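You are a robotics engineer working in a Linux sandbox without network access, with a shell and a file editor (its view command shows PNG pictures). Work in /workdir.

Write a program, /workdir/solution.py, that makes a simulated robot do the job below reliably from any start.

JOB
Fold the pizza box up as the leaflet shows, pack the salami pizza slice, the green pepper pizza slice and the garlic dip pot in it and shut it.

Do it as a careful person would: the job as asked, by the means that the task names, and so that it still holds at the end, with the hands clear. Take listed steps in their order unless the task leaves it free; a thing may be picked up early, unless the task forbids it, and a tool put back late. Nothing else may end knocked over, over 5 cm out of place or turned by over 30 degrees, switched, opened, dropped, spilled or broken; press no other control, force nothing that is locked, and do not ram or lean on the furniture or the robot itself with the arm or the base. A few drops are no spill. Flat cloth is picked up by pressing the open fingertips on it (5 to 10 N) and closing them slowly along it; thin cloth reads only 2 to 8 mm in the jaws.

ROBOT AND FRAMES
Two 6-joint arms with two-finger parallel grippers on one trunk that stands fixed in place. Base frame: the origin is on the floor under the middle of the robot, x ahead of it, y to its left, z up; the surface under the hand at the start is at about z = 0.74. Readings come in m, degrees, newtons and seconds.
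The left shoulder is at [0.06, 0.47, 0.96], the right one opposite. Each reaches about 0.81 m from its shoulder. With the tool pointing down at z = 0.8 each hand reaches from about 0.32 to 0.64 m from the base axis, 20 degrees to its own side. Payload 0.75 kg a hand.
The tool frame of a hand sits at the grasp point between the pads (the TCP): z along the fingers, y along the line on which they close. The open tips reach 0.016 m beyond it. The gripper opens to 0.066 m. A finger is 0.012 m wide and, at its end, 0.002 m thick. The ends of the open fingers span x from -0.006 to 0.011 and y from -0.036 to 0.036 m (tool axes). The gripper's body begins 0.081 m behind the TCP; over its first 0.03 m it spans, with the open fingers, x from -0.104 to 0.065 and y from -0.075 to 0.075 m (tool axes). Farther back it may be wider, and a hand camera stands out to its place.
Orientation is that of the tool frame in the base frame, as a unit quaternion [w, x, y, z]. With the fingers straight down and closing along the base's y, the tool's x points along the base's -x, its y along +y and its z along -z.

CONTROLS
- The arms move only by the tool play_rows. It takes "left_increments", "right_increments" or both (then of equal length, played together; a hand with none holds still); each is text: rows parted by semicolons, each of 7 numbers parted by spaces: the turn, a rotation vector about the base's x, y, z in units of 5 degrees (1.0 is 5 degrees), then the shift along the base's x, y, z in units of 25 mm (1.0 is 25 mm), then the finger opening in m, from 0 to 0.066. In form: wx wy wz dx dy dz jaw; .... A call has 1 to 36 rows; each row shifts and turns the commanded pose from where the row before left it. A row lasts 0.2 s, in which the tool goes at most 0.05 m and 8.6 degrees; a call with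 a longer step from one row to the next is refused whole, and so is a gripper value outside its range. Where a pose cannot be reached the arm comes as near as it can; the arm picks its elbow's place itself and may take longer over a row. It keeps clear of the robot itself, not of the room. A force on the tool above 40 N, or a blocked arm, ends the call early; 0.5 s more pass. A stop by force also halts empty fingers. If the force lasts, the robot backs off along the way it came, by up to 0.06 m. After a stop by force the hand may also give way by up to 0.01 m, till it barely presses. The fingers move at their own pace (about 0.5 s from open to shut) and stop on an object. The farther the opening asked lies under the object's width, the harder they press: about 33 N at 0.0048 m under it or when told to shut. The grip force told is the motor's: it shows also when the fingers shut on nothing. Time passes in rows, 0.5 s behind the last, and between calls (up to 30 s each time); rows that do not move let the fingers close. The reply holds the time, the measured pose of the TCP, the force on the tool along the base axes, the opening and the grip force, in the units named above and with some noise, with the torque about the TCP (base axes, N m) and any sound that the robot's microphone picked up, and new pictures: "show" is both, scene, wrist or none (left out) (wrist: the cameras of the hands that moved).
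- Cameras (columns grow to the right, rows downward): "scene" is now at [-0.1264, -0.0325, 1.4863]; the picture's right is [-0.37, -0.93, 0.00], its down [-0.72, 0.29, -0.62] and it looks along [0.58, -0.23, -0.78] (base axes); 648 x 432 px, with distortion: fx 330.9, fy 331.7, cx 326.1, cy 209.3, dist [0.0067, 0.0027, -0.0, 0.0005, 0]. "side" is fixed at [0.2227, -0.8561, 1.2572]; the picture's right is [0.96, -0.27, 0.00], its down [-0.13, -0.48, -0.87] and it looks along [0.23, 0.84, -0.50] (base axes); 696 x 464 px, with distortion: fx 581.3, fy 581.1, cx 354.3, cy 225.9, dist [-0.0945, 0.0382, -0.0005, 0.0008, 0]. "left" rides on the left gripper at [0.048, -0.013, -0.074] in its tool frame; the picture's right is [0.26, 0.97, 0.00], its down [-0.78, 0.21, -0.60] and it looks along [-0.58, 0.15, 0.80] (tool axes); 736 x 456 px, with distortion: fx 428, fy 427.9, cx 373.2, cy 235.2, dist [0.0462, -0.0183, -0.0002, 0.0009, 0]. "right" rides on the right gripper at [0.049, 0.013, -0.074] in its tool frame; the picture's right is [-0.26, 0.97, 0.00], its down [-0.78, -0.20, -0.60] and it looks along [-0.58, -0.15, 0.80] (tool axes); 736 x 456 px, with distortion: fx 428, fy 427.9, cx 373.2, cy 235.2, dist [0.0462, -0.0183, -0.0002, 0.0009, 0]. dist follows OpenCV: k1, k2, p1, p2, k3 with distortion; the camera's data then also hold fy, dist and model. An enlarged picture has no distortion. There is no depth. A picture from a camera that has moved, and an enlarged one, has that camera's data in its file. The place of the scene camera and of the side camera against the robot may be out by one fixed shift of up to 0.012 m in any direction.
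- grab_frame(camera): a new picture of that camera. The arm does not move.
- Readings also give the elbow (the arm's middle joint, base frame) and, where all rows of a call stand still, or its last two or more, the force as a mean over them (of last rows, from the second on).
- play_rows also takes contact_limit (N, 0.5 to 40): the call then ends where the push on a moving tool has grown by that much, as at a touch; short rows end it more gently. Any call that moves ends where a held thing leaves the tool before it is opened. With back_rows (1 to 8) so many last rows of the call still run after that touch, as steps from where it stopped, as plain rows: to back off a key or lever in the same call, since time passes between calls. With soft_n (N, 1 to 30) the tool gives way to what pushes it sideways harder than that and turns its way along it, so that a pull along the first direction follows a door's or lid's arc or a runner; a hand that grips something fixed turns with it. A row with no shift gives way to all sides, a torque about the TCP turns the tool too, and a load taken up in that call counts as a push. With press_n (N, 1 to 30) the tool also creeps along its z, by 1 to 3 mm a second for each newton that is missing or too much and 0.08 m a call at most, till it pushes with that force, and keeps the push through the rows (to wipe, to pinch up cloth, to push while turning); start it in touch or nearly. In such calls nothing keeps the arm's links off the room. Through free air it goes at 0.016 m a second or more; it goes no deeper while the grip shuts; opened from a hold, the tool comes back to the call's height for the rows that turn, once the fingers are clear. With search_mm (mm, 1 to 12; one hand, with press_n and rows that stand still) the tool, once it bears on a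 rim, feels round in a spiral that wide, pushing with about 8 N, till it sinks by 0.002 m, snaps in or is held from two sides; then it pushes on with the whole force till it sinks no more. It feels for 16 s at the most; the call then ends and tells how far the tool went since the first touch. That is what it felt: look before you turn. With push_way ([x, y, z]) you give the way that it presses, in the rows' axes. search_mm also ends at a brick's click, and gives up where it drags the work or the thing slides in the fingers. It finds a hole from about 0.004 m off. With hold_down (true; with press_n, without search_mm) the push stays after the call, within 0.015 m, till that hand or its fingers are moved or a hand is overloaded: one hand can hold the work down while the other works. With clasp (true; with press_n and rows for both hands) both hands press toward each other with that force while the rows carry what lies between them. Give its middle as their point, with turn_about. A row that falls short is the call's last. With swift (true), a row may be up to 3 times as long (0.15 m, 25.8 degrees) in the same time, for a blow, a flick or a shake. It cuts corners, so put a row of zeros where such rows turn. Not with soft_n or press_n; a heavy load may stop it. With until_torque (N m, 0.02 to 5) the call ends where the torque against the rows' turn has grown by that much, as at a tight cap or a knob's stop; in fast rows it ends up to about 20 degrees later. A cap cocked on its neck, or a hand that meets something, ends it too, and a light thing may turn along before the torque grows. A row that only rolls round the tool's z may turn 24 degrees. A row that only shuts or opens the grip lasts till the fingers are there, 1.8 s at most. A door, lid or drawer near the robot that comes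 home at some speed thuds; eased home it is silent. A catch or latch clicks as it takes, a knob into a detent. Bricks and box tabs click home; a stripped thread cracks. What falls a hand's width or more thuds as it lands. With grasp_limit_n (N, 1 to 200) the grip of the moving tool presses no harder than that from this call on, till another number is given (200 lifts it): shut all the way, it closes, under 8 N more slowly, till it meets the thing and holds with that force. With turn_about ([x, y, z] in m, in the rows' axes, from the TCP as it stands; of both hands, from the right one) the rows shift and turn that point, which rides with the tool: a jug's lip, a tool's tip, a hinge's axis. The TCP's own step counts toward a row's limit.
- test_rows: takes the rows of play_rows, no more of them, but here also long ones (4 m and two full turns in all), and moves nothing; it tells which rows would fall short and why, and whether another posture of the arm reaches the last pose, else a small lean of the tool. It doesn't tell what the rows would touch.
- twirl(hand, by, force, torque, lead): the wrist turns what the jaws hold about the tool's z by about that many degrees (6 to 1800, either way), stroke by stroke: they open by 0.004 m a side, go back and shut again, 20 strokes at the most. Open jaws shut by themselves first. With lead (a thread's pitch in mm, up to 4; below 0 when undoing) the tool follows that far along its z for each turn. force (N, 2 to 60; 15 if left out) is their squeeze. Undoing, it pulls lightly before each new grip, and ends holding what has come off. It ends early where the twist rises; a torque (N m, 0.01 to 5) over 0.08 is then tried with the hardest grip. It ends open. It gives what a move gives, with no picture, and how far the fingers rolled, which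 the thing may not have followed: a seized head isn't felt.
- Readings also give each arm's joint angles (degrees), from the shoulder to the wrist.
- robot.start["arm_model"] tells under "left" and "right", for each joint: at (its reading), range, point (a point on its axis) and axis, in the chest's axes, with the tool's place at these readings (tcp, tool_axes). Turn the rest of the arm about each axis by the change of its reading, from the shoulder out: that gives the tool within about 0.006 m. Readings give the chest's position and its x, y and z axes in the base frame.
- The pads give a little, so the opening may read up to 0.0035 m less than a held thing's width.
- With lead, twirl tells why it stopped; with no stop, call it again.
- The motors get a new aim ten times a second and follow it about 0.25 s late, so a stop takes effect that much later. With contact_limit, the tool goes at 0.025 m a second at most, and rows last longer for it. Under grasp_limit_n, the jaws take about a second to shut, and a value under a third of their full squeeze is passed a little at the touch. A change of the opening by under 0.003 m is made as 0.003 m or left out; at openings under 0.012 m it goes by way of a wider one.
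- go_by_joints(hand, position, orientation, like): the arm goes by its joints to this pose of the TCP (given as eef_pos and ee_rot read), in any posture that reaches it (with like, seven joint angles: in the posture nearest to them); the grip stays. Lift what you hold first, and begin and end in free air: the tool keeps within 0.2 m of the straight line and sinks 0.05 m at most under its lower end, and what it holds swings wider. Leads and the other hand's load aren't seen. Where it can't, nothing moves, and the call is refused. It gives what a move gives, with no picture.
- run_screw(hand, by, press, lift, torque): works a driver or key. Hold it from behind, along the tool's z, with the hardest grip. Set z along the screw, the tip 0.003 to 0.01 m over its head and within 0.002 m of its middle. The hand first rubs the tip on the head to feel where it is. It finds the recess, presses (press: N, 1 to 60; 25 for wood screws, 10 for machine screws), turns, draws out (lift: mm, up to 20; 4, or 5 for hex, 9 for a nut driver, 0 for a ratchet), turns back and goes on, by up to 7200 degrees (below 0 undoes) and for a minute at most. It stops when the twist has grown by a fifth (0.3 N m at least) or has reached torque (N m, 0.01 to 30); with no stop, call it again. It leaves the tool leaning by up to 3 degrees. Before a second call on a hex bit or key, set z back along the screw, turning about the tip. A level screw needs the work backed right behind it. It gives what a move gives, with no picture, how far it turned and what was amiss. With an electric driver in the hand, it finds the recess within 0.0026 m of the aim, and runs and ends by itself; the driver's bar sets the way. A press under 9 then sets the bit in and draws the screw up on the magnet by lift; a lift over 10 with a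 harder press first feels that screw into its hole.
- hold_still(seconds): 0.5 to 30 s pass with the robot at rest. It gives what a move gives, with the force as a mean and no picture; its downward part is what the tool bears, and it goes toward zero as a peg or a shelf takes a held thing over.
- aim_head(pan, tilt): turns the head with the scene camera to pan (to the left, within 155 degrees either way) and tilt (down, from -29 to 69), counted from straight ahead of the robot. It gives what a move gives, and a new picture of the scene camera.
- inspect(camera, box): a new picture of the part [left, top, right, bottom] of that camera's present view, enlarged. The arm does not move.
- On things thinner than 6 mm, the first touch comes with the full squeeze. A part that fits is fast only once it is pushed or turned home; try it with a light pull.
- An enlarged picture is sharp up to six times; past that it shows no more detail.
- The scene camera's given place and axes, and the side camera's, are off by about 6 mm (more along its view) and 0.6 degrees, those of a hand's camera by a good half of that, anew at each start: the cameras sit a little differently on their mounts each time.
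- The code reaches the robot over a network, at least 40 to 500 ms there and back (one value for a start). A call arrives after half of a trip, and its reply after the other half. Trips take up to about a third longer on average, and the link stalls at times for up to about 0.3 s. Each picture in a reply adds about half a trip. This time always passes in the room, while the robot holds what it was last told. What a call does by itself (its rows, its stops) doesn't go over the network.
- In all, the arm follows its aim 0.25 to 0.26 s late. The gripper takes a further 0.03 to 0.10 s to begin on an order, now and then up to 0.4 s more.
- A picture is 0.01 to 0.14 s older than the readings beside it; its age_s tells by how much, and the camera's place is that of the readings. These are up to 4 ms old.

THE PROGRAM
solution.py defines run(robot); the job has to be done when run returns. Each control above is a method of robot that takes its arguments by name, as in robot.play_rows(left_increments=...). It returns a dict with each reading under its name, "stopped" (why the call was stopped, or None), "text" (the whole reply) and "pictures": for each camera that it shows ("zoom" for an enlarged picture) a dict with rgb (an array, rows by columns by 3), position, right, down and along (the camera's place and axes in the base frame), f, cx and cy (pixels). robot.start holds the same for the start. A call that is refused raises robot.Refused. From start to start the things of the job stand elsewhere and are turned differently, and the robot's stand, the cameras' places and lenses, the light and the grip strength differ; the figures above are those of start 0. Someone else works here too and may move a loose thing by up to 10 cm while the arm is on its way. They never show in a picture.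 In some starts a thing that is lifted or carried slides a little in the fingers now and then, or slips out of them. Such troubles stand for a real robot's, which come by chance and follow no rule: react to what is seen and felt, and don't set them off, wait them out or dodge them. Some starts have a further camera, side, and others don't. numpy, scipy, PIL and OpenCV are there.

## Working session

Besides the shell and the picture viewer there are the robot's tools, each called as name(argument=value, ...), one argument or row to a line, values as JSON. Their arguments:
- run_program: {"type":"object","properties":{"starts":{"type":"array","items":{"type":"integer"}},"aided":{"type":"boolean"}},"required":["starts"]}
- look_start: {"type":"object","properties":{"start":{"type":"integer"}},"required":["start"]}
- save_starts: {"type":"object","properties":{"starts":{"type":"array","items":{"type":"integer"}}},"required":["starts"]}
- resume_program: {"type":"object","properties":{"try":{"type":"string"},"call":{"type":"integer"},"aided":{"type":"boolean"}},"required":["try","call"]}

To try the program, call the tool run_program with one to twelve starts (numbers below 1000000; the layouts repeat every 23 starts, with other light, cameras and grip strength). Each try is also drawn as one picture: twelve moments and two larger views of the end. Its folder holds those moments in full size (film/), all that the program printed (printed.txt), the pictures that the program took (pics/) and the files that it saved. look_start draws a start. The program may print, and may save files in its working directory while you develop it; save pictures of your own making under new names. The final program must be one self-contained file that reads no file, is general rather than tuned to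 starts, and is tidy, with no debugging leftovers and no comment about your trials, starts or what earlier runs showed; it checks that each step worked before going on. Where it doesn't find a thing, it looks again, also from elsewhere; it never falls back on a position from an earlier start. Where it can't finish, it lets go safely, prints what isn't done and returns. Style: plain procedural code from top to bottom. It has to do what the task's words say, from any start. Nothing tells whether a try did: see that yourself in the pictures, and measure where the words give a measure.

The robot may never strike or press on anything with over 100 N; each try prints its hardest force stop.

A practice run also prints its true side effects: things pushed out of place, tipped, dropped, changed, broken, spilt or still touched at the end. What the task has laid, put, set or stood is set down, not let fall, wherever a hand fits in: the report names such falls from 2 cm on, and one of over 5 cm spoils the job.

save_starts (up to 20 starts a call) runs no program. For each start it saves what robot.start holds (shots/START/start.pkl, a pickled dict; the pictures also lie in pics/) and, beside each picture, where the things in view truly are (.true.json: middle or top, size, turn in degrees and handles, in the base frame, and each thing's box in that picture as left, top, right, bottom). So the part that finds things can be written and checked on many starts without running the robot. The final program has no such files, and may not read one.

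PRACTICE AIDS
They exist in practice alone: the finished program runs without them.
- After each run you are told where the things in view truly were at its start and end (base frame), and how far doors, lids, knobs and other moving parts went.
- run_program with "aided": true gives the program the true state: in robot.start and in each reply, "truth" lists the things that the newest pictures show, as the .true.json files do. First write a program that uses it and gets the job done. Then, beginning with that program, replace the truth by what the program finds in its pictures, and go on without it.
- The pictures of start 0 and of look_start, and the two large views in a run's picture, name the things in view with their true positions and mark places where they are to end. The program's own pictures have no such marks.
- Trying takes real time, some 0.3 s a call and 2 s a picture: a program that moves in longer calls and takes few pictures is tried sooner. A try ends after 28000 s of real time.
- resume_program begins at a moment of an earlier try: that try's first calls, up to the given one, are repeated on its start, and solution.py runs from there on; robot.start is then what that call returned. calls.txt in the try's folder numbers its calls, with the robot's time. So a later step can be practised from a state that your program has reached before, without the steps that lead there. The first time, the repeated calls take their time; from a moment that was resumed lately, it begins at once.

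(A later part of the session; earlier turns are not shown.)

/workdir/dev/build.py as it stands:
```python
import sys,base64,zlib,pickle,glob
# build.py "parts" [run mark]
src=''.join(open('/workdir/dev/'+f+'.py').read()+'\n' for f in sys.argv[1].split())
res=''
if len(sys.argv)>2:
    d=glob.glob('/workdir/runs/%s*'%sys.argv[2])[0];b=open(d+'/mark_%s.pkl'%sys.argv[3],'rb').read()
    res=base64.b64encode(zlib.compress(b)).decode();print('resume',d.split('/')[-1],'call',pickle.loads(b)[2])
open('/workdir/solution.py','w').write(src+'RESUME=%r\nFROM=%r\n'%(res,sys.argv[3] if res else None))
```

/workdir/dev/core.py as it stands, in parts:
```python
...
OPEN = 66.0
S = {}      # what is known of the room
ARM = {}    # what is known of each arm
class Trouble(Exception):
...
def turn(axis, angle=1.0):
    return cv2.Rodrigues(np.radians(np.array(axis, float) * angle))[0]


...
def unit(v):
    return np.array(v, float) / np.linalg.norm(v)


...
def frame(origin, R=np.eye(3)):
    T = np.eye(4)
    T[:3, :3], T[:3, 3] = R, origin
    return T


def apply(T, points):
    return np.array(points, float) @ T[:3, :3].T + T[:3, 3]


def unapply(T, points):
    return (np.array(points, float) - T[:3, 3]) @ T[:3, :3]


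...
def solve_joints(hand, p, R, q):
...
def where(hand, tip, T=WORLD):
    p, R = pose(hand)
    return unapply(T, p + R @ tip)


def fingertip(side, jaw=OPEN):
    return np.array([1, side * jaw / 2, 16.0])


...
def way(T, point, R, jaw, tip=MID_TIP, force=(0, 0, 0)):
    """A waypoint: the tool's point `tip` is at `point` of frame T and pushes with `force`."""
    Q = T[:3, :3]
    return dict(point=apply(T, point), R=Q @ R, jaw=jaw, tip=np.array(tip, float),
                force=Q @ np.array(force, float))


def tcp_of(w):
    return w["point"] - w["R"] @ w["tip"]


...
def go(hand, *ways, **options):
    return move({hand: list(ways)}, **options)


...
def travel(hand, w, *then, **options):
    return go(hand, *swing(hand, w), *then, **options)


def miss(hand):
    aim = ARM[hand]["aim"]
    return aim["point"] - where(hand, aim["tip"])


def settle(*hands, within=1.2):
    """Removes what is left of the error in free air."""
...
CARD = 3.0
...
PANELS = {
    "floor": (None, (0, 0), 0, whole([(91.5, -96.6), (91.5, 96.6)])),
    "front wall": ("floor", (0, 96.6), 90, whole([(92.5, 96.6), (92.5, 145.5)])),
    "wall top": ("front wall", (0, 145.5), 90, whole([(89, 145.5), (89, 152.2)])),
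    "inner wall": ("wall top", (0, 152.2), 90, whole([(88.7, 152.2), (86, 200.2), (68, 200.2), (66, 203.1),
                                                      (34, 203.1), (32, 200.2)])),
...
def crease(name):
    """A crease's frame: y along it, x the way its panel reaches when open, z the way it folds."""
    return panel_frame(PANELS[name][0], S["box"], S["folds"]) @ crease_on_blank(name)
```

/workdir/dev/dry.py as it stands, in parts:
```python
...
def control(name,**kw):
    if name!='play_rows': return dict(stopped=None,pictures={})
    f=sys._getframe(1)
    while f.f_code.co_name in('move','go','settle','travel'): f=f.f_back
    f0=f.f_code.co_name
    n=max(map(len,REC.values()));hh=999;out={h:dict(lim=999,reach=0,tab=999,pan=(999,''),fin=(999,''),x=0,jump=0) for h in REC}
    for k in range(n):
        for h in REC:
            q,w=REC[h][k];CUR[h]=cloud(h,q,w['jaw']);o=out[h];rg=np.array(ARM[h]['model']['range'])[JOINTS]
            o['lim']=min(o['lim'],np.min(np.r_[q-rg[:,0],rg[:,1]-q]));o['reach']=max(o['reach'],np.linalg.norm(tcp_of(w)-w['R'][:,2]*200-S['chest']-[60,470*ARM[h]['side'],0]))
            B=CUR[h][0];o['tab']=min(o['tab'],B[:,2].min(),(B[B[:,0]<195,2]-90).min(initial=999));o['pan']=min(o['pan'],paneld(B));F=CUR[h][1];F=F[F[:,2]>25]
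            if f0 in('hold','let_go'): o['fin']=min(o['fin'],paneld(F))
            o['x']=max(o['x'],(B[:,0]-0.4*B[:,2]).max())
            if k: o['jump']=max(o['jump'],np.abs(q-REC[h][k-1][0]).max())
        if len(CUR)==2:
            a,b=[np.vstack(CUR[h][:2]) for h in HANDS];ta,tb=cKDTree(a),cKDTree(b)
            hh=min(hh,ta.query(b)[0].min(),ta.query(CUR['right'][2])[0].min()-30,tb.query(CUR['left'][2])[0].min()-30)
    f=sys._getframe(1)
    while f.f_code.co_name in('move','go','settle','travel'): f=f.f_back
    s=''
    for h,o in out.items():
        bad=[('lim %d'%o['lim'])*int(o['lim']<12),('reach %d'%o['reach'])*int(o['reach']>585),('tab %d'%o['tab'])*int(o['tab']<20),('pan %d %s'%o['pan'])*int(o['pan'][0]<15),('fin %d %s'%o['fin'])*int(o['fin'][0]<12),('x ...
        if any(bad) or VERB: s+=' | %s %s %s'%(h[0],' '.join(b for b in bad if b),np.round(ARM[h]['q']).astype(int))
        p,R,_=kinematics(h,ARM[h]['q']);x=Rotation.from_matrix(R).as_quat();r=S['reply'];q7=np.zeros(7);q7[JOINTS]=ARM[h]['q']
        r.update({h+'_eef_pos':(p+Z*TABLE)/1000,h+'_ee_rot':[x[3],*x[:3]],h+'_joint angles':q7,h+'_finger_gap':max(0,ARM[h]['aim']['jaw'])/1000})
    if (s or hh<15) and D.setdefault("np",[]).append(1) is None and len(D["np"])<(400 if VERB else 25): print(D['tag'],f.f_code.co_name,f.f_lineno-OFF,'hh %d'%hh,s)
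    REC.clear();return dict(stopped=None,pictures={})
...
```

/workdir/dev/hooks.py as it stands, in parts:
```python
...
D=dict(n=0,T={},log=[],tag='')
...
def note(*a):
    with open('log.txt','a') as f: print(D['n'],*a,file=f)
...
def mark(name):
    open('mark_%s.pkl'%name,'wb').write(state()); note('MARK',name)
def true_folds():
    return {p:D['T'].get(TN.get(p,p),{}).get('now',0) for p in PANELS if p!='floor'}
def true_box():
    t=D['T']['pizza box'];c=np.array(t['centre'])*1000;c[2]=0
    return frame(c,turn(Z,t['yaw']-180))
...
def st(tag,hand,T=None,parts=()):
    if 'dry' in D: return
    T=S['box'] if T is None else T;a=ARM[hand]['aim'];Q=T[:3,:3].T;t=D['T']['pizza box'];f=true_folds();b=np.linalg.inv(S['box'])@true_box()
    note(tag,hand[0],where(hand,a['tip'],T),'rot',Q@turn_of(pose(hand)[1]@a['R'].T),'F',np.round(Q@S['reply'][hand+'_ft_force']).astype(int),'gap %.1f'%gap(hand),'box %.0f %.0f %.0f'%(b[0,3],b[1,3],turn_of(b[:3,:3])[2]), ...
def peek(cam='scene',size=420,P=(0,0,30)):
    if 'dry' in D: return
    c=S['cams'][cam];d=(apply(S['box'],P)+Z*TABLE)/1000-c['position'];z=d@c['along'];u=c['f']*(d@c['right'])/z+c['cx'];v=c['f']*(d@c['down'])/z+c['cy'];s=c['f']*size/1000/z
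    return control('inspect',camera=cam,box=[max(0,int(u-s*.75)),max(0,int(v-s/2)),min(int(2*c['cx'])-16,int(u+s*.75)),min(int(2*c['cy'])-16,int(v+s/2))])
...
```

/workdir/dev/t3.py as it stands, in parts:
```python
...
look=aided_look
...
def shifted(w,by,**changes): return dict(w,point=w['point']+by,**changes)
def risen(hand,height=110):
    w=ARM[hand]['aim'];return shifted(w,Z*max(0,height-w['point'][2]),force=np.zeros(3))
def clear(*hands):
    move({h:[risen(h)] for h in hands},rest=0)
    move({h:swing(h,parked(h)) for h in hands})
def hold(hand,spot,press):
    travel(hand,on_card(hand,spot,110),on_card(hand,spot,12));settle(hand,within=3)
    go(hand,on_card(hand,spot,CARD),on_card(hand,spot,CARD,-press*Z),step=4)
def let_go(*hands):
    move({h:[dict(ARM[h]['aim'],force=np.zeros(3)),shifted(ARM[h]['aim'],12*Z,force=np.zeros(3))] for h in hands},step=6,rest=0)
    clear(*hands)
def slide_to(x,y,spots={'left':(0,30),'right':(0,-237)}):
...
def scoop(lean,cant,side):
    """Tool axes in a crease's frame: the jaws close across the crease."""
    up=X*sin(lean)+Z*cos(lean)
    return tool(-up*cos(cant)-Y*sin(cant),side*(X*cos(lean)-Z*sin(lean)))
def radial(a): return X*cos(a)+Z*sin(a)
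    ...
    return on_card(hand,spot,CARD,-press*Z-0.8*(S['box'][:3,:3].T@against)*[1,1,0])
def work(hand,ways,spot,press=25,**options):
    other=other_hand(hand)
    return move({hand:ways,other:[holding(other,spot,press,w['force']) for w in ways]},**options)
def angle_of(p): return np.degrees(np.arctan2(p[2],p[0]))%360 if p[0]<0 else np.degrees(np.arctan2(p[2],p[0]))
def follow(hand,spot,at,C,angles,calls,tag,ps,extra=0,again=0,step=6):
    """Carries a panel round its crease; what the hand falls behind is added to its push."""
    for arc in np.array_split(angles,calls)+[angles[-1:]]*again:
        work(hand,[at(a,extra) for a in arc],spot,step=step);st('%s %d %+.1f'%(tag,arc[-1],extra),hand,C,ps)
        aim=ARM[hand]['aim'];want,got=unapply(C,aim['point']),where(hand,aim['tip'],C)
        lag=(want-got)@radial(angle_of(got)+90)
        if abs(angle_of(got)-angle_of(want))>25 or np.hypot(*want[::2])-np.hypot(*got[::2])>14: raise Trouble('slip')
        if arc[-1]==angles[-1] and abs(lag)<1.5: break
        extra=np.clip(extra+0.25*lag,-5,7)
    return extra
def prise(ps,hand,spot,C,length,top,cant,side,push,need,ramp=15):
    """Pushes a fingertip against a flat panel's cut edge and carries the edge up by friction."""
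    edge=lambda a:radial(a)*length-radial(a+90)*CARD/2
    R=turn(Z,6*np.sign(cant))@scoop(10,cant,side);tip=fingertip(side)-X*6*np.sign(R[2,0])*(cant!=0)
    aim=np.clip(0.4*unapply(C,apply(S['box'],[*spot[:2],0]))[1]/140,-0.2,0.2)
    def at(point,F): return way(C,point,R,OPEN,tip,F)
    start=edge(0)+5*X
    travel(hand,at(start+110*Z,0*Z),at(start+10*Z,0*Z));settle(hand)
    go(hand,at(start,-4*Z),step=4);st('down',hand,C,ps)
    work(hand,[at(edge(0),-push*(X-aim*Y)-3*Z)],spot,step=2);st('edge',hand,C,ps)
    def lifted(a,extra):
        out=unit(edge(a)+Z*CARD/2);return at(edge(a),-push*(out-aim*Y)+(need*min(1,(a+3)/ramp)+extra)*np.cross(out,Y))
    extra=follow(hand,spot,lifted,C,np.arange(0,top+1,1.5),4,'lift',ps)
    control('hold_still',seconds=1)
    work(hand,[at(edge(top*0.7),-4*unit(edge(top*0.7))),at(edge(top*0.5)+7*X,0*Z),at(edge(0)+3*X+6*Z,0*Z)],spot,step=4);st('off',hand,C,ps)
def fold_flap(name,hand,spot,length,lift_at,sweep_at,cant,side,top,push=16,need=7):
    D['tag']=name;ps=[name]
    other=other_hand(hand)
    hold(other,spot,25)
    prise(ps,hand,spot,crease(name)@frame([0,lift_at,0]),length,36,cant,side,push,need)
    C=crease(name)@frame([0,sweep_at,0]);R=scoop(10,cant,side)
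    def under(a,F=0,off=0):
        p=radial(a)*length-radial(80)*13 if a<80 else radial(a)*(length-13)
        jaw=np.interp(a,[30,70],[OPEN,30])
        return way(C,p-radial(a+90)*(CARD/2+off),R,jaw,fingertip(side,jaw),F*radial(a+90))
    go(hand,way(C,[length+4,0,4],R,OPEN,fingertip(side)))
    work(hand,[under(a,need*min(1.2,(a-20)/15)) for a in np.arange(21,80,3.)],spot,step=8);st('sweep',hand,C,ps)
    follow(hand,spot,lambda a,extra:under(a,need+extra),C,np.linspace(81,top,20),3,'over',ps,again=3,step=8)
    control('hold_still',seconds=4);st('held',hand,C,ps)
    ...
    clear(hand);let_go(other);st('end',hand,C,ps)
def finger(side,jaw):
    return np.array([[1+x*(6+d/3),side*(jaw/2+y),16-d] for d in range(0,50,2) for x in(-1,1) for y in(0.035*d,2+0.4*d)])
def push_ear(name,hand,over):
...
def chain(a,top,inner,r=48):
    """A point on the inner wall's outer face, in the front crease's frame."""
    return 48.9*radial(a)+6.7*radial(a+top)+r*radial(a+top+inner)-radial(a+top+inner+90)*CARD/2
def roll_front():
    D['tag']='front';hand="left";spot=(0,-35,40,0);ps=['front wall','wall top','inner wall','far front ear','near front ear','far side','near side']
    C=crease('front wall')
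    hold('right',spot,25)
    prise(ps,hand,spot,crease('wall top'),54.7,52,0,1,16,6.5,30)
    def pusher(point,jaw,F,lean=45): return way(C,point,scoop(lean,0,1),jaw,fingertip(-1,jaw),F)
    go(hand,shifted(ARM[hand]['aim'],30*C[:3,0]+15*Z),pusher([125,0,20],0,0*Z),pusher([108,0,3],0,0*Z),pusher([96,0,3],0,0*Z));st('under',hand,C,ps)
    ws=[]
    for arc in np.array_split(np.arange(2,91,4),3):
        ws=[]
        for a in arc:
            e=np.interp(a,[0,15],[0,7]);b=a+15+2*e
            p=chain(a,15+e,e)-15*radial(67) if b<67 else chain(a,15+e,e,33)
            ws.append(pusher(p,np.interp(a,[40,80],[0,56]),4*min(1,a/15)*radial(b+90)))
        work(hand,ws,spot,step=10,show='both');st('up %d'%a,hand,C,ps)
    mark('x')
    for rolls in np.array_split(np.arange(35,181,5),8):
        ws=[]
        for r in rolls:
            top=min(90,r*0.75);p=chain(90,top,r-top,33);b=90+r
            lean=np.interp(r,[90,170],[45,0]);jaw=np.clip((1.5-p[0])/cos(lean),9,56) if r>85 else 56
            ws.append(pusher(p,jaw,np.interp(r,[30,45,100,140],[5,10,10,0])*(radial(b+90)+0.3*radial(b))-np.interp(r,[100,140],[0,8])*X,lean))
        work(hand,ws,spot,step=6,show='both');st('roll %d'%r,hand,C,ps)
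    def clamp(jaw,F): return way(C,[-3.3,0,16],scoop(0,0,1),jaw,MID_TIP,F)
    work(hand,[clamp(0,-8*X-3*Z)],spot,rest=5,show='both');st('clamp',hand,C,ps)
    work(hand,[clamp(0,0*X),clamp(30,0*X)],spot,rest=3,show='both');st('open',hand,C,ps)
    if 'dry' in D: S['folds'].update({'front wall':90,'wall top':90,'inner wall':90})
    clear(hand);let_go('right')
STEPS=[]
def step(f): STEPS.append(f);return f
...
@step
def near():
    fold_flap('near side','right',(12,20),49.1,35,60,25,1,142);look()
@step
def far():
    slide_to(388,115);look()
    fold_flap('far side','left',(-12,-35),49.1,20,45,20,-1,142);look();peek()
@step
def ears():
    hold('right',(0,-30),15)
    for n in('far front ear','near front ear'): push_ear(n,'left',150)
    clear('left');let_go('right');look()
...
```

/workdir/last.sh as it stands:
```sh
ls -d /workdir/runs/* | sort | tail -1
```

```bash
cd /workdir; cat > lg.sh <<'E'
d=$(sh /workdir/last.sh); cat $d/log.txt | sed 's/rot \[[^]]*\] //; s/  */ /g' | cut -c1-${1:-150}
E
sh lg.sh | grep -v "push [37]\|push 11\| down \| off \|over 1[02]" | head -90
```

```text
0 MARK begin
2 MARK near
11 edge r [46.2 2.5 -0.8] F [20 12 8] gap 66.0 box 1 -2 -0 -0.0
12 lift 9 +0.0 r [46.5 2.7 2.9] F [16 1 -7] gap 66.0 box 1 -2 -0 3.9
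13 lift 18 +0.8 r [45.8 2.5 8.8] F [17 4 -7] gap 66.0 box 1 -2 -0 11.0
14 STOP stopped in row 6 (right hand): the arm was blocked (hand on something outside); the commanded pose is now the measured one
14 lift 27 +2.0 r [13.9 -1.4 35.5] F [-4 -8 -1] gap 66.0 box 2 -2 -0 0.0
15 lift 36 +2.0 r [-38.8 22.6 41.1] F [ 0 -1 -5] gap 66.0 box 2 -2 -0 0.0
15 TROUBLE slip
15 END {}
```

```bash
cd /workdir/dev; cat > e7.py <<'E'
STEPS.clear();step(begin)
def corner(R,side,end): return fingertip(side)+X*6*end*np.sign(R[1,0])
def trial(name,hand,spot,along,side,L,lean,cant,toe,down,P,trick=None):
    ps=[name];C=crease(name)@frame([0,along,0]);edge=lambda a:radial(a)*L-radial(a+90)*CARD/2
    def at(point,F,lean=lean,cant=cant,toe=toe,end=np.sign(toe)):
        R=turn(Z,toe)@scoop(lean,cant,side);return way(C,point,R,OPEN,corner(R,side,end),F)
    def up(a,P,extra=0,**k): return at(edge(a),-P*radial(a)+(7*a/15+extra)*radial(a+90),**k)
    start=edge(0)+5*X
    if D.get('first',1): travel(hand,at(start+110*Z,0*Z));D['first']=0
    go(hand,at(start+10*Z,0*Z));settle(hand)
    go(hand,at(start,-down*Z),step=4)
    work(hand,[at(edge(0),-(P+0.5*down)*X-down*Z)],spot,step=2);z0=where(hand,ARM[hand]['aim']['tip'],C)
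    log=[];extra=0;k={}
    def rec():
        f=true_folds()[name];p=where(hand,ARM[hand]['aim']['tip'],C);F=C[:3,:3].T@S['reply'][hand+'_ft_force']
        log.append('%.1f(%.0f,%.1f|%d)'%(f,p@radial(f),p@radial(f+90),F[0]));return f,p
    for a in(2,4,6,8,10,12,13.5,14.5,14.6):
        work(hand,[up(a,P,extra,**k)],spot,step=1)
        if 'dry' in D: f,p=a,edge(a)
        else: f,p=rec()
        if p[0]<L-12 or f>14: break
        extra=np.clip(extra+0.15*(a-f),-2,5)
        if trick and a==6:
            l2,c2,t2,P2=trick
            work(hand,[up(a,P,extra,cant=c2)],spot,step=2);'dry' in D or rec()
            work(hand,[up(a,P,extra,cant=c2,toe=t2,lean=l2)],spot,step=2);'dry' in D or rec()
            k=dict(cant=c2,toe=t2,lean=l2);P=P2
    note('V',lean,cant,toe,'down',down,'P',P,trick,z0,' '.join(log))
    w=ARM[hand]['aim'];work(hand,[at(edge(0)+4*Z+X*(0 if p[0]>L-12 else -20),0*Z,**k),at(start+12*Z,0*Z,**k)],spot,step=6)
@step
def tests():
    spot=(10,-205);hold('left',spot,22)
    for v in[(10,25,6,3,10),(10,25,6,12,10),(3,20,6,12,10),(-2,8,2,4,10),(20,20,6,12,10),(10,-3,-8,4,10),(10,-3,-8,4,11,(20,22,2,6))]:
        trial('near wing','right',spot,0,-1,41,*v);S['box']=S['box'] if 'dry' in D else true_box();D['bad']=0
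E
python3 build.py "core hooks t3 e7 main"; python3 dry.py | cut -c1-200 | head -20
```

```text
 hold 26 hh 999  | l lim 3 reach 591 [ 50  66  40  25  53 -54]
 hold 27 hh 999  | l lim 2 reach 586 [ 50  67  40  25  52 -54]
 trial 179 hh 9 
 work 52 hh 27  | l lim 2 reach 586 [ 50  67  40  25  52 -54]
 work 52 hh 27  | l lim 2 reach 586 [ 50  67  40  25  52 -54]
 work 52 hh 27  | l lim 2 reach 586 [ 50  67  40  25  52 -54]
 work 52 hh 26  | l lim 2 reach 586 [ 50  67  40  25  52 -54]
 work 52 hh 26  | l lim 2 reach 586 [ 50  67  40  25  52 -54]
 work 52 hh 25  | l lim 2 reach 586 [ 50  67  40  25  52 -54]
 work 52 hh 25  | l lim 2 reach 586 [ 50  67  40  25  52 -54]
 work 52 hh 24  | l lim 2 reach 586 [ 50  67  40  25  52 -54]
 work 52 hh 24  | l lim 2 reach 586 [ 50  67  40  25  52 -54]
 work 52 hh 25  | l lim 2 reach 586 [ 50  67  40  25  52 -54]
 work 52 hh 27  | l lim 2 reach 586 [ 50  67  40  25  52 -54]
 work 52 hh 27  | l lim 2 reach 586 [ 50  67  40  25  52 -54]
 work 52 hh 27  | l lim 2 reach 586 [ 50  67  40  25  52 -54]
 work 52 hh 26  | l lim 2 reach 586 [ 50  67  40  25  52 -54]
 work 52 hh 26  | l lim 2 reach 586 [ 50  67  40  25  52 -54]
 work 52 hh 25  | l lim 2 reach 586 [ 50  67  40  25  52 -54]
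 work 52 hh 25  | l lim 2 reach 586 [ 50  67  40  25  52 -54]
```

```bash
cd /workdir/dev; sed -i "s/spot=(10,-205);hold/slide_to(415,150);look();spot=(10,-205);hold/; s/'right',spot,0,-1,41/'right',spot,5,-1,41/" e7.py; python3 build.py "core hooks t3 e7 main"; python3 dry.py | cut -c1-200 | head -5
```

```text
slide hold 26 hh 259  | l lim 11 [ 49  58  57  27  45 -57]
slide hold 27 hh 291  | l lim 10 [ 49  59  57  28  44 -58]
slide work 52 hh 28  | l lim 10 [ 49  59  57  28  44 -58]
slide work 52 hh 28  | l lim 10 [ 49  59  57  28  44 -58]
slide work 52 hh 27  | l lim 10 [ 49  59  57  28  44 -58]
```

run_program(
  starts=[15],
  aided=true,
)

```text
start 15: the program ran to its end; ended at 183 s after 99 calls; force stops 0; side effects: pizza box lid is still touched; picture: runs/019_start15/film.png
truly, at the start (base frame, m): pizza box middle [0.431, 0.124, 0.741], turned 178.0 degrees; salami pizza slice middle [0.611, -0.359, 0.762], turned 92.0 degrees; pizza box inside top [0.431, 0.122, 0.743], turned 178.0 degrees; green pepper pizza slice middle [0.526, -0.368, 0.762], turned 101.0 degrees; garlic dip pot middle [0.439, -0.378, 0.763], turned -83.0 degrees; pizza board middle [0.526, -0.368, 0.746], turned -83.0 degrees; pizza box right back ear middle [0.311, 0.007, 0.741], turned to 0.0 degrees (shut 90.0, open 0.0); pizza box right side middle [0.315, 0.127, 0.741], turned to 0.0 degrees (shut 90.0, open 0.0); pizza box back wall middle [0.427, 0.003, 0.741], turned to -0.0 degrees (shut 90.0, open 0.0); pizza box lid flap middle [0.421, -0.225, 0.741], turned to 0.0 degrees (shut 90.0, open 0.0); pizza box right lid wing middle [0.318, -0.114, 0.741], turned to 0.0 degrees (shut 90.0, open 0.0); pizza box lid middle [0.424, -0.113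, 0.741], turned to 0.0 degrees (shut 90.0, open 0.0); pizza box right front ear middle [0.319, 0.25, 0.741], turned to -0.0 degrees (shut 90.0, open 0.0); pizza box left back ear middle [0.543, 0.0, 0.741], turned to 0.0 degrees (shut 90.0, open 0.0); pizza box left side middle [0.547, 0.12, 0.741], turned to 0.0 degrees (shut 90.0, open 0.0); pizza box front wall middle [0.435, 0.245, 0.741], turned to -0.0 degrees (shut 90.0, open 0.0)
truly, at the end (base frame, m): pizza box middle [0.423, 0.144, 0.742], turned -180.0 degrees; salami pizza slice middle [0.611, -0.359, 0.762], turned 92.0 degrees; pizza box inside top [0.423, 0.143, 0.743], turned -180.0 degrees; green pepper pizza slice middle [0.526, -0.368, 0.762], turned 101.0 degrees; garlic dip pot middle [0.439, -0.378, 0.763], turned -83.0 degrees; pizza box lid middle [0.424, -0.093, 0.741], turned to 0.0 degrees (shut 90.0, open 0.0); pizza box right lid wing middle [0.318, -0.097, 0.741], turned to 0.1 degrees (shut 90.0, open 0.0); pizza box back wall middle [0.424, 0.023, 0.741], turned to -0.0 degrees (shut 90.0, open 0.0); pizza box left lid wing middle [0.531, -0.096, 0.742], turned to 0.1 degrees (shut 90.0, open 0.0); pizza box left back ear middle [0.54, 0.024, 0.742], turned to 0.0 degrees (shut 90.0, open 0.0); pizza box lid flap middle [0.425, -0.205, 0.742], turned to 0.1 degrees (shut 90.0, open 0.0); pizza box right back ear middle [0.308, 0.023, 0.742], turned to 0.0 degrees (shut 90.0, open 0.0); pizza box left side middle [0.54, 0.145, 0.742], turned to 0.0 degrees (shut 90.0, open 0.0); pizza box right side middle [0.307, 0.144, 0.742], turned to 0.0 degrees (shut 90.0, open 0.0); pizza board middle [0.526, -0.368, 0.746], turned -83.0 degrees; pizza box front wall middle [0.423, 0.266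, 0.742], turned to 0.0 degrees (shut 90.0, open 0.0)
truly, parts that move: pizza box right back ear turns from 90 (shut) to 0 (open) degrees: 0 at the start, 0 to 0 on the way, 0 at the end; pizza box right side turns from 90 (shut) to 0 (open) degrees: 0 at the start, 0 to 0 on the way, 0 at the end; pizza box back wall turns from 90 (shut) to 0 (open) degrees: -0 at the start, -0 to -0 on the way, -0 at the end; pizza box lid flap turns from 90 (shut) to 0 (open) degrees: 0 at the start, 0 to 0.1 on the way, 0.1 at the end; pizza box right lid wing turns from 90 (shut) to 0 (open) degrees: 0 at the start, 0 to 12.9 on the way, 0.1 at the end; pizza box lid turns from 90 (shut) to 0 (open) degrees: 0 at the start, 0 to 0 on the way, 0 at the end; pizza box right front ear turns from 90 (shut) to 0 (open) degrees: -0 at the start, -0 to -0 on the way, 0 at the end; pizza box left back ear turns from 90 (shut) to 0 (open) degrees: 0 at the start, 0 to 0 on the way, 0 at the end
```

```bash
cd /workdir; sh lg.sh 330 | head -30
```

```text
0 MARK begin
2 MARK tests
7 slid l [-0.5 32. 4.5] F [ 4 -2 5] gap 65.7 box -9 19 2 
7 slid r [ 8.6 -240.8 5.1] F [-2 -5 16] gap 66.0 box -9 19 2 
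26 V 10 25 6 down 3 P 10 None [38. 0.8 -1.6] 1.6(38,-1.6|7) 4.0(38,-1.3|8) 5.4(38,-1.0|6) 7.7(38,-1.0|10) 8.8(38,-0.6|9) 11.9(38,-0.6|10) 0.1(7,20.6|0)
38 V 10 25 6 down 12 P 10 None [37.9 3.4 -1.9] 0.8(38,-1.8|7) 2.2(38,-1.8|8) 4.7(38,-1.7|10) 6.9(38,-1.4|9) 8.3(38,-1.5|7) 10.3(38,-0.4|8) 0.0(7,20.3|1)
51 V 3 20 6 down 12 P 10 None [38.2 3.4 -2.3] 0.8(38,-2.1|9) 2.4(38,-2.1|8) 5.0(38,-2.0|9) 6.7(38,-1.7|4) 7.6(38,-1.8|8) 10.9(38,-1.4|11) 12.7(38,-1.4|12) 0.0(5,21.8|-2)
57 V -2 8 2 down 4 P 10 None [18.7 5.5 1.8] 0.2(15,3.9|0)
70 V 20 20 6 down 12 P 10 None [35.5 1.2 0. ] 1.8(33,-0.0|1) 4.2(34,-0.2|1) 7.2(34,0.1|3) 8.2(33,0.5|1) 9.7(34,0.4|3) 0.1(13,19.4|0)
85 V 10 -3 -8 down 4 P 10 None [39.5 2.2 -1. ] 0.2(39,-1.0|11) 1.2(39,-1.0|10) 2.3(39,-0.9|8) 5.0(40,-0.9|11) 7.1(40,-0.9|9) 10.1(40,-0.9|10) 11.5(40,-0.5|12) 12.5(40,-0.6|11) 12.9(40,-0.5|11)
98 V 10 -3 -8 down 4 P 6 (20, 22, 2, 6) [39.5 1.3 -0.9] 1.0(39,-1.4|9) 1.4(40,-1.3|12) 4.4(39,-1.4|11) 8.4(37,-2.6|3) 11.3(34,-2.5|-1) 0.7(34,11.9|-3) 0.7(31,15.5|-1) 0.7(29,18.7|0)
99 MARK end
99 END {}
```

```bash
cd /workdir/dev; python3 - <<'E'
s=open('t3.py').read()
a=s.index('def follow');b=s.index('def finger(')
new='''def follow(hand,spot,at,C,angles,calls,tag,ps,extra=0,again=0,step=6):
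    """Carries a panel round its crease; what the hand falls behind is added to its push."""
    for arc in np.array_split(angles,calls)+[angles[-1:]]*again:
        work(hand,[at(a,extra) for a in arc],spot,step=step);st('%s %d %+.1f'%(tag,arc[-1],extra),hand,C,ps)
        aim=ARM[hand]['aim'];want,got=unapply(C,aim['point']),where(hand,aim['tip'],C)
        lag=(want-got)@radial(angle_of(got)+90)
        if lag<-20 or np.hypot(*want[::2])-np.hypot(*got[::2])>20: raise Trouble('slip')
        if arc[-1]==angles[-1] and abs(lag)<1.5: break
        extra=np.clip(extra+0.25*lag,-5,7)
    return extra
def fold_up(name,hand,spot,length,top,place,need=7,ps=()):
    D['tag']=name;ps=[name,*ps]
    C=crease(name);C=C@frame([0,unapply(C,apply(S['box'],[*place,0]))[1],0])
    own,away=S['box'][:3,1]*ARM[hand]['side'],S['box'][:3,0]
    sense,side=np.sign((own-away)@C[:3,1]),-np.sign((own+away)@C[:3,1])
    def at(point,force,lean=20,cant=25,toe=4,jaw=OPEN):
        R=turn(Z,toe*sense)@scoop(lean,cant*sense,side)
        return way(C,point,R,jaw,fingertip(side,jaw)+6*sense*side*X,force)
    push=max(7,1.7*need)
    def flat(out,height,force): return at([length+out,0,height],force,6,-3,-8)
    travel(hand,flat(7,110,0*Z),flat(7,9,0*Z));settle(hand)
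    go(hand,flat(7,-1,-5*Z),step=4);st('down',hand,C,ps)
    work(hand,[flat(1.7,-1,-(push+2)*X-5*Z)],spot,step=2);st('edge',hand,C,ps)
    work(hand,[at([length+1.5,0,-1.5],-(push+1)*X-4*Z,6,25,-8)],spot,step=2.5);st('roll',hand,C,ps)
    work(hand,[at([length-2,0,-1.5],-(push+2)*X-3*Z)],spot,step=2.5);st('toe',hand,C,ps)
    def under(a,extra=0,off=0,load=1):
        depth=np.interp(a,[30,68],[5,length*0.25])
        p=radial(a)*length-radial(max(a,68))*depth-radial(a+90)*(CARD/2+off)
        force=(need*min(1,a/15)+extra)*radial(a+90)-np.interp(a,[15,45,70,100],[push,0.8*need,0.4*need,0.15*need])*radial(a)
        return at(p,force*load,jaw=np.interp(a,[30,70],[OPEN,30]))
    extra=follow(hand,spot,under,C,np.arange(8,45,2.),3,'lift',ps)
    follow(hand,spot,under,C,np.arange(top,45,-3.)[::-1],4,'over',ps,extra,again=3,step=8)
    control('hold_still',seconds=4);st('held',hand,C,ps)
    rest=min(85,0.665*(top-15)-5)
    work(hand,[under(a,0,min(5,(top-a)/8),0) for a in np.linspace(top-5,rest,10)],spot,step=10);st('back',hand,C,ps)
    if 'dry' in D: S['folds'][name]=0.665*(top-15)
    go(hand,shifted(ARM[hand]['aim'],C[:3,:3]@radial(rest)*(0.25*length+5)),step=10,rest=0);go(hand,risen(hand))
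'''
s=s[:a]+new+s[b:]
a=s.index('def roll_front');b=s.index('    for rolls in')
s=s[:a]+'''def roll_front():
    D['tag']='front';hand='left';spot=(0,-35,40,0);ps=['front wall','wall top','inner wall','far front ear','near front ear','far side','near side']
    C=crease('front wall')
    hold('right',spot,25)
    fold_up('front wall',hand,spot,103.6,90,(0,0),3.5,ps[1:]);mark('x')
    def pusher(point,jaw,F,lean=45): return way(C,point,scoop(lean,0,1),jaw,fingertip(-1,jaw),F)
    go(hand,pusher([110,0,110],56,0*Z),pusher([110,0,65],56,0*Z),pusher(chain(45,0,0,33),56,0*Z));st('under',hand,C,ps)
    for arc in np.array_split(np.arange(46,91,4),2):
        ws=[]
        for a in arc:
            e=np.interp(a,[50,90],[0,7]);b=a+2*e
            ws.append(pusher(chain(a,e,e,33),56,4*min(1,(a-45)/40)*radial(b+90)))
        work(hand,ws,spot,step=10,show='both');st('up %d'%a,hand,C,ps)
'''+s[b:]
s=s.replace("np.arange(35,181,5),8","np.arange(20,181,5),8").replace("[30,45,100,140]","[20,35,100,140]")
a=s.index('@step\ndef near')
s=s[:a]+'''@step
def sides():
    slide_to(412,135);look()
    spot=(0,-35,35,OPEN);hold('right',spot,22)
    fold_up('far side','left',spot,49.1,142,(0,32));look()
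    fold_up('near side','left',spot,49.1,142,(0,25));look()
@step
def ears():
    for n in('far front ear','near front ear'): push_ear(n,'left',150)
    clear('left');let_go('right');look()
    hold('left',(0,20),15)
    for n in('far back ear','near back ear'): push_ear(n,'right',150)
    clear('right');let_go('left');look();peek()
@step
def front():
    if min(S['folds'][n] for n in PANELS if 'ear' in n.split())<60: return
    roll_front();look();peek()
'''
s=s.replace("def work(hand,ways,spot,press=25,","def work(hand,ways,spot,press=22,").replace("hold('right',spot,25)","hold('right',spot,22)")
open('t3.py','w').write(s)
E
python3 build.py "core hooks t3 main"; python3 dry.py | cut -c1-200 | head -30
```

```text
slide hold 26 hh 224  | r lim 7 [ 52  63  49  31  44 -56]
slide hold 27 hh 258  | r lim 6 [ 52  64  49  31  43 -57]
far side fold_up 74 hh 21  | l lim 8 reach 591 [ 33  62  44   0  81 115]
far side fold_up 75 hh 24  | l lim 7 [ 33  63  44   0  80 115]
far side work 52 hh 23  | l lim 7 [ 33  61  47   0  79 115] | r lim 6 [ 52  64  49  31  43 -57]
far side work 52 hh 25  | l lim 9 [24 54 65 29 62 93] | r lim 6 [ 52  64  49  31  43 -57]
far side work 52 hh 57  | l lim 10 [ 22  60  54  32  75 110] | r lim 6 [ 52  64  49  31  43 -57]
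far side work 52 hh 55  | l lim 10 [ 22  58  55  32  75 110] | r lim 6 [ 52  64  49  31  43 -57]
far side work 52 hh 52  | r lim 6 [ 52  64  49  31  43 -57]
far side work 52 hh 51  | r lim 6 [ 52  64  49  31  43 -57]
far side work 52 hh 47  | r lim 6 [ 52  64  49  31  43 -57]
far side work 52 hh 40  | r lim 6 [ 52  64  49  31  43 -57]
far side work 52 hh 35  | r lim 6 [ 52  64  49  31  43 -57]
far side work 52 hh 33  | r lim 6 [ 52  64  49  31  43 -57]
far side work 52 hh 33  | r lim 6 [ 52  64  49  31  43 -57]
near side fold_up 74 hh 0 
near side work 52 hh 20  | r lim 6 [ 52  64  49  31  43 -57]
near side work 52 hh 22  | l jump 22 [ 47  24 130  80  10  66] | r lim 6 [ 52  64  49  31  43 -57]
near side work 52 hh 53  | l tab 9 [ 50  23 134 156   9 -23] | r lim 6 [ 52  64  49  31  43 -57]
near side work 52 hh 51  | l tab 10 [ 50  20 134 146   7 -14] | r lim 6 [ 52  64  49  31  43 -57]
near side work 52 hh 48  | r lim 6 [ 52  64  49  31  43 -57]
near side work 52 hh 47  | r lim 6 [ 52  64  49  31  43 -57]
near side work 52 hh 42  | r lim 6 [ 52  64  49  31  43 -57]
near side work 52 hh 34  | r lim 6 [ 52  64  49  31  43 -57]
```

```bash
cd /workdir/dev; python3 - <<'E'
s=open('t3.py').read()
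s=s.replace("lean=20,cant=25,toe=4","lean=16,cant=25,toe=4").replace("max(a,68)","max(a,72)").replace("[30,68]","[30,72]")
a=s.index('@step\ndef sides');b=s.index('@step\ndef ears')
s=s[:a]+'''@step
def near():
    slide_to(410,122);look()
    spot=(0,0);hold('left',spot,22)
    fold_up('near side','right',spot,49.1,142,(0,-62));clear('right');let_go('left');look()
@step
def far():
    spot=(0,-25,35,OPEN);hold('right',spot,22)
    fold_up('far side','left',spot,49.1,142,(0,42));look()
'''+s[b:]
open('t3.py','w').write(s)
E
python3 build.py "core hooks t3 main"; python3 dry.py | cut -c1-200 | awk '!s[$1 $2 $3 $4]++' | head -30; sed -i 's/else 25)/else 100)/' dry.py;  python3 dry.py | cut -c1-200 | grep -v "far side" | head -30
```

```text
near side fold_up 74 hh 20  | r lim 6 reach 595 [ 68  63  41  -7  77 168]
near side fold_up 75 hh 22  | r lim 5 reach 585 [ 68  64  41  -7  76 168]
near side work 52 hh 18  | r lim 5 reach 587 [ 68  65  40  -7  77 168]
near side hold 26 hh 226  | r lim 8 [ 52  62  51  31  43 -57]
near side hold 27 hh 260  | r lim 7 [ 52  63  51  32  42 -57]
far side fold_up 74 hh 21  | l lim 8 reach 591 [ 33  62  44   0  81 115]
far side fold_up 75 hh 24  | l lim 7 [ 33  63  44   0  80 115]
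far side work 52 hh 23  | l lim 7 [ 34  61  47   0  79 116] | r lim 7 [ 52  63  51  32  42 -57]
near front ear let_go 29 hh 257  | r lim 7 [ 52  61  51  31  43 -57]
near front ear clear 23 hh 226  | r lim 11 [ 52  53  49  27  52 -50]
far back ear push_ear 101 hh 100  | r lim 10 [ 38  60  55  31  50 111]
near side fold_up 74 hh 20  | r lim 6 reach 595 [ 68  63  41  -7  77 168]
near side fold_up 75 hh 22  | r lim 5 reach 585 [ 68  64  41  -7  76 168]
near side work 52 hh 18  | r lim 5 reach 587 [ 68  65  40  -7  77 168]
near side work 52 hh 19  | r lim 7 [ 65  45  83   5  26 158]
near side hold 26 hh 226  | r lim 8 [ 52  62  51  31  43 -57]
near side hold 27 hh 260  | r lim 7 [ 52  63  51  32  42 -57]
near front ear let_go 29 hh 257  | r lim 7 [ 52  61  51  31  43 -57]
near front ear clear 23 hh 226  | r lim 11 [ 52  53  49  27  52 -50]
far back ear push_ear 101 hh 100  | r lim 10 [ 38  60  55  31  50 111]
far back ear push_ear 103 hh 89  | r lim 11 [ 41  54  67  33  44 110]
far back ear push_ear 103 hh 27  | r lim 7 [ 47  63  47  26  50 123]
far back ear push_ear 105 hh 31  | r lim 8 [ 43  45  63  27  54 121]
front hold 26 hh 248  | r lim 11 [ 50  58  61  44  36 -70]
front hold 27 hh 278  | r lim 10 [ 50  59  60  44  36 -71]
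front wall work 52 hh 112  | r lim 10 [ 50  59  60  44  36 -71]
front wall work 52 hh 112  | l jump 55 [ 29  23 131 -89   4 110] | r lim 10 [ 50  59  60  44  36 -71]
front wall work 52 hh 121  | l lim -38 [  27   23  133 -180    5  214] | r lim 10 [ 50  59  60  44  36 -71]
front wall work 52 hh 119  | l lim -38 jump 69 [ 28  17 132 -22   1  57] | r lim 10 [ 50  59  60  44  36 -71]
front wall work 52 hh 110  | r lim 10 [ 50  59  60  44  36 -71]
front wall work 52 hh 102  | r lim 10 [ 50  59  60  44  36 -71]
front wall work 52 hh 90  | r lim 10 [ 50  59  60  44  36 -71]
front wall work 52 hh 76  | r lim 10 [ 50  59  60  44  36 -71]
front wall work 52 hh 63  | r lim 10 [ 50  59  60  44  36 -71]
front wall work 52 hh 55  | r lim 10 [ 50  59  60  44  36 -71]
front wall work 52 hh 60  | r lim 10 [ 50  59  60  44  36 -71]
front wall work 52 hh 153  | r lim 10 [ 50  59  60  44  36 -71]
front wall work 52 hh 112  | r lim 10 [ 50  59  60  44  36 -71]
front wall work 52 hh 100  | r lim 10 [ 50  59  60  44  36 -71]
front wall work 52 hh 96  | r lim 10 [ 50  59  60  44  36 -71]
front wall work 52 hh 95  | l pan 5 inner wall [ 18  31 116  74  44 -42] | r lim 10 [ 50  59  60  44  36 -71]
```

```bash
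cd /workdir/dev; python3 - <<'E'
s=open('t3.py').read()
s=s.replace("sense,side=np.sign((own-away)@C[:3,1]),-np.sign((own+away)@C[:3,1])","sense=np.sign((own+away)@C[:3,1]);side=sense if name=='near side' else -sense")
s=s.replace("spot=(0,0);hold('left',spot,22)","spot=(15,-2);hold('left',spot,22)").replace("(0,-62))","(0,-68))")
open('t3.py','w').write(s)
E
python3 build.py "core hooks t3 main"; python3 dry.py | cut -c1-200 | awk '!s[$1 $2 $3 $4 $8 $9]++' | head -30
```

```text
near side fold_up 74 hh 22  | r lim 7 reach 592 [ 68  62  43  -7  76 -12]
near side fold_up 75 hh 23  | r lim 6 [ 68  63  43  -7  75 -12]
near side work 52 hh 17  | r lim 6 [ 68  64  42  -7  76 -12]
near side hold 26 hh 226  | r lim 8 [ 52  62  51  31  43 -57]
near side hold 27 hh 260  | r lim 7 [ 52  63  51  32  42 -57]
far side fold_up 74 hh 21  | l lim 8 reach 591 [ 33  62  44   0  81 115]
far side fold_up 75 hh 24  | l lim 7 [ 33  63  44   0  80 115]
far side work 52 hh 23  | l lim 7 [ 34  61  47   0  79 116] | r lim 7 [ 52  63  51  32  42 -57]
far side work 52 hh 53  | r lim 7 [ 52  63  51  32  42 -57]
near front ear let_go 29 hh 257  | r lim 7 [ 52  61  51  31  43 -57]
near front ear clear 23 hh 226  | r lim 11 [ 52  53  49  27  52 -50]
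far back ear push_ear 101 hh 100  | r lim 10 [ 38  60  55  31  50 111]
front hold 26 hh 248  | r lim 11 [ 50  58  61  44  36 -70]
front hold 27 hh 278  | r lim 10 [ 50  59  60  44  36 -71]
front wall work 52 hh 112  | r lim 10 [ 50  59  60  44  36 -71]
front wall work 52 hh 95  | l pan 5 inner wall [ 18  31 116  74  44 -42] | r lim 10 [ 50  59  60  44  36 -71]
front wall let_go 29 hh 275  | r lim 10 [ 50  58  61  43  37 -70]
```

run_program(
  starts=[15],
  aided=true,
)

```text
start 15: the program ran to its end; ended at 60 s after 24 calls; force stops 0; side effects: pizza box is still touched; pizza box right side is still touched; picture: runs/020_start15/film.png
truly, at the start (base frame, m): pizza box middle [0.431, 0.124, 0.741], turned 178.0 degrees; salami pizza slice middle [0.611, -0.359, 0.762], turned 92.0 degrees; pizza box inside top [0.431, 0.122, 0.743], turned 178.0 degrees; green pepper pizza slice middle [0.526, -0.368, 0.762], turned 101.0 degrees; garlic dip pot middle [0.439, -0.378, 0.763], turned -83.0 degrees; pizza board middle [0.526, -0.368, 0.746], turned -83.0 degrees; pizza box right back ear middle [0.311, 0.007, 0.741], turned to 0.0 degrees (shut 90.0, open 0.0); pizza box right side middle [0.315, 0.127, 0.741], turned to 0.0 degrees (shut 90.0, open 0.0); pizza box back wall middle [0.427, 0.003, 0.741], turned to -0.0 degrees (shut 90.0, open 0.0); pizza box lid flap middle [0.421, -0.225, 0.741], turned to 0.0 degrees (shut 90.0, open 0.0); pizza box right lid wing middle [0.318, -0.114, 0.741], turned to 0.0 degrees (shut 90.0, open 0.0); pizza box lid middle [0.424, -0.113, 0.741], turned to 0.0 degrees (shut 90.0, open 0.0); pizza box right front ear middle [0.319, 0.25, 0.741], turned to -0.0 degrees (shut 90.0,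 open 0.0); pizza box left back ear middle [0.543, 0.0, 0.741], turned to 0.0 degrees (shut 90.0, open 0.0); pizza box left side middle [0.547, 0.12, 0.741], turned to 0.0 degrees (shut 90.0, open 0.0); pizza box front wall middle [0.435, 0.245, 0.741], turned to -0.0 degrees (shut 90.0, open 0.0)
truly, at the end (base frame, m): pizza box middle [0.419, 0.122, 0.741], turned -180.0 degrees; salami pizza slice middle [0.611, -0.359, 0.762], turned 92.0 degrees; pizza box inside top [0.419, 0.12, 0.743], turned -180.0 degrees; green pepper pizza slice middle [0.526, -0.368, 0.762], turned 101.0 degrees; garlic dip pot middle [0.439, -0.378, 0.763], turned -83.0 degrees; pizza box right back ear middle [0.32, 0.001, 0.765], turned to 0.0 degrees (shut 90.0, open 0.0); pizza box right side middle [0.319, 0.122, 0.765], turned to 70.5 degrees (shut 90.0, open 0.0); pizza box left side middle [0.535, 0.122, 0.742], turned to 0.0 degrees (shut 90.0, open 0.0); pizza box back wall middle [0.419, 0.001, 0.741], turned to 0.0 degrees (shut 90.0, open 0.0); pizza box front wall middle [0.418, 0.243, 0.742], turned to 0.0 degrees (shut 90.0, open 0.0); pizza box wall top middle [0.418, 0.271, 0.742], turned to -0.0 degrees (shut 90.0, open 0.0); pizza box left back ear middle [0.535, 0.002, 0.742], turned to 0.0 degrees (shut 90.0, open 0.0); pizza box left front ear middle [0.534, 0.245, 0.742], turned to 0.0 degrees (shut 90.0, open 0.0); pizza box right front ear middle [0.319, 0.244, 0.765], turned to 0.0 degrees (shut 90.0, open 0.0); pizza box inner wall middle [0.418, 0.299, 0.742], turned to -0.0 degrees (shut 90.0, open 0.0); pizza box right lid wing middle [0.314, -0.119, 0.742], turned to 0.0 degrees (shut 90.0, open 0.0)
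truly, parts that move: pizza box right back ear turns from 90 (shut) to 0 (open) degrees: 0 at the start, 0 to 0 on the way, 0 at the end; pizza box right side turns from 90 (shut) to 0 (open) degrees: 0 at the start, 0 to 70.5 on the way, 70.5 at the end; pizza box back wall turns from 90 (shut) to 0 (open) degrees: -0 at the start, -0 to -0 on the way, 0 at the end; pizza box lid flap turns from 90 (shut) to 0 (open) degrees: 0 at the start, 0 to 0 on the way, 0 at the end; pizza box right lid wing turns from 90 (shut) to 0 (open) degrees: 0 at the start, 0 to 0 on the way, 0 at the end; pizza box lid turns from 90 (shut) to 0 (open) degrees: 0 at the start, 0 to 0 on the way, -0 at the end; pizza box right front ear turns from 90 (shut) to 0 (open) degrees: -0 at the start, -0 to -0 on the way, 0 at the end; pizza box left back ear turns from 90 (shut) to 0 (open) degrees: 0 at the start, 0 to 0 on the way, 0 at the end
```

```bash
cd /workdir; sh lg.sh | grep -v "push [37]\|push 11" | head -100
```

```text
0 MARK begin
2 MARK near
7 slid l [ 2.3 33.5 5. ] F [ 6 -1 6] gap 65.7 box -14 -2 1 
7 slid r [ 3.1 -236.8 5.4] F [5 3 5] gap 66.0 box -14 -2 1 
18 down r [57. 1.5 -2.3] F [ -4 -10 12] gap 66.0 box 1 -1 0 0.0
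19 edge r [49.5 2.7 -1.5] F [23 19 12] gap 66.0 box 1 -1 0 -0.0
20 roll r [47.2 1.5 -1. ] F [ 8 -7 6] gap 66.0 box 1 -1 0 5.2
21 toe r [45.8 1.2 -0.6] F [11 -5 4] gap 66.0 box 1 -1 0 5.5
22 lift 20 +0.0 r [44.3 2.1 3.9] F [14 1 -9] gap 66.0 box 2 -1 0 10.7
23 lift 32 +1.7 r [41.6 2.2 12.1] F [12 0 -9] gap 66.0 box 2 -1 0 20.3
24 lift 44 +3.5 r [10.9 2.1 33.7] F [ 6 -3 -5] gap 54.6 box 2 -1 0 70.2
24 TROUBLE slip
24 END {'near side': 70.2}
```

```bash
cd /workdir/dev; python3 - <<'E'
s=open('t3.py').read()
a=s.index('def follow');b=s.index('def fold_up')
s=s[:a]+'''def nudge(hand,by):
    arm=ARM[hand];arm['bias']=arm['bias']+solve_joints(hand,tcp_of(arm['aim'])+by,arm['aim']['R'],arm['q'])-arm['q']
def follow(hand,spot,at,C,angles,calls,tag,ps,inward=0,again=0,step=6):
    """Carries a panel round its crease; what the hand falls behind is made up for in the next stretch."""
    for arc in np.array_split(angles,calls)+[angles[-1:]]*again:
        work(hand,[at(a) for a in arc],spot,step=step);st('%s %d'%(tag,arc[-1]),hand,C,ps)
        out=C[:3,:3]@unit(where(hand,ARM[hand]['aim']['tip'],C)*[1,0,1]);ahead=np.cross(out,C[:3,1])
        lag=np.clip(miss(hand)@ahead,-10,10)
        if again and arc[-1]==angles[-1] and abs(lag)<1.5: break
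        nudge(hand,0.7*lag*ahead+inward*np.clip(miss(hand)@out,-8,8)*out)
'''+s[b:]
s=s.replace("def under(a,extra=0,off=0,load=1):","def under(a,off=0,load=1):").replace("(need*min(1,a/15)+extra)*radial(a+90)-np.interp(a,[15,45,70,100],[push,0.8*need,0.4*need,0.15*need])","need*min(1,a/15)*radial(a+90)-np.interp(a,[15,30,45,90],[push,need,0.55*need,0.15*need])")
s=s.replace("extra=follow(hand,spot,under,C,np.arange(8,45,2.),3,'lift',ps)","follow(hand,spot,under,C,np.arange(8,45,2.),5,'lift',ps)")
s=s.replace("4,'over',ps,extra,again=3","5,'over',ps,0.4,again=3")
s=s.replace("    work(hand,[under(a,0,min(5,(top-a)/8),0)","    ARM[hand]['bias']*=0\n    work(hand,[under(a,min(5,(top-a)/8),0)")
open('t3.py','w').write(s)
E
python3 build.py "core hooks t3 main"; python3 dry.py | cut -c1-200 | tail -1
```

```text
front wall let_go 29 hh 275  | r lim 10 [ 50  58  61  43  37 -70]
```

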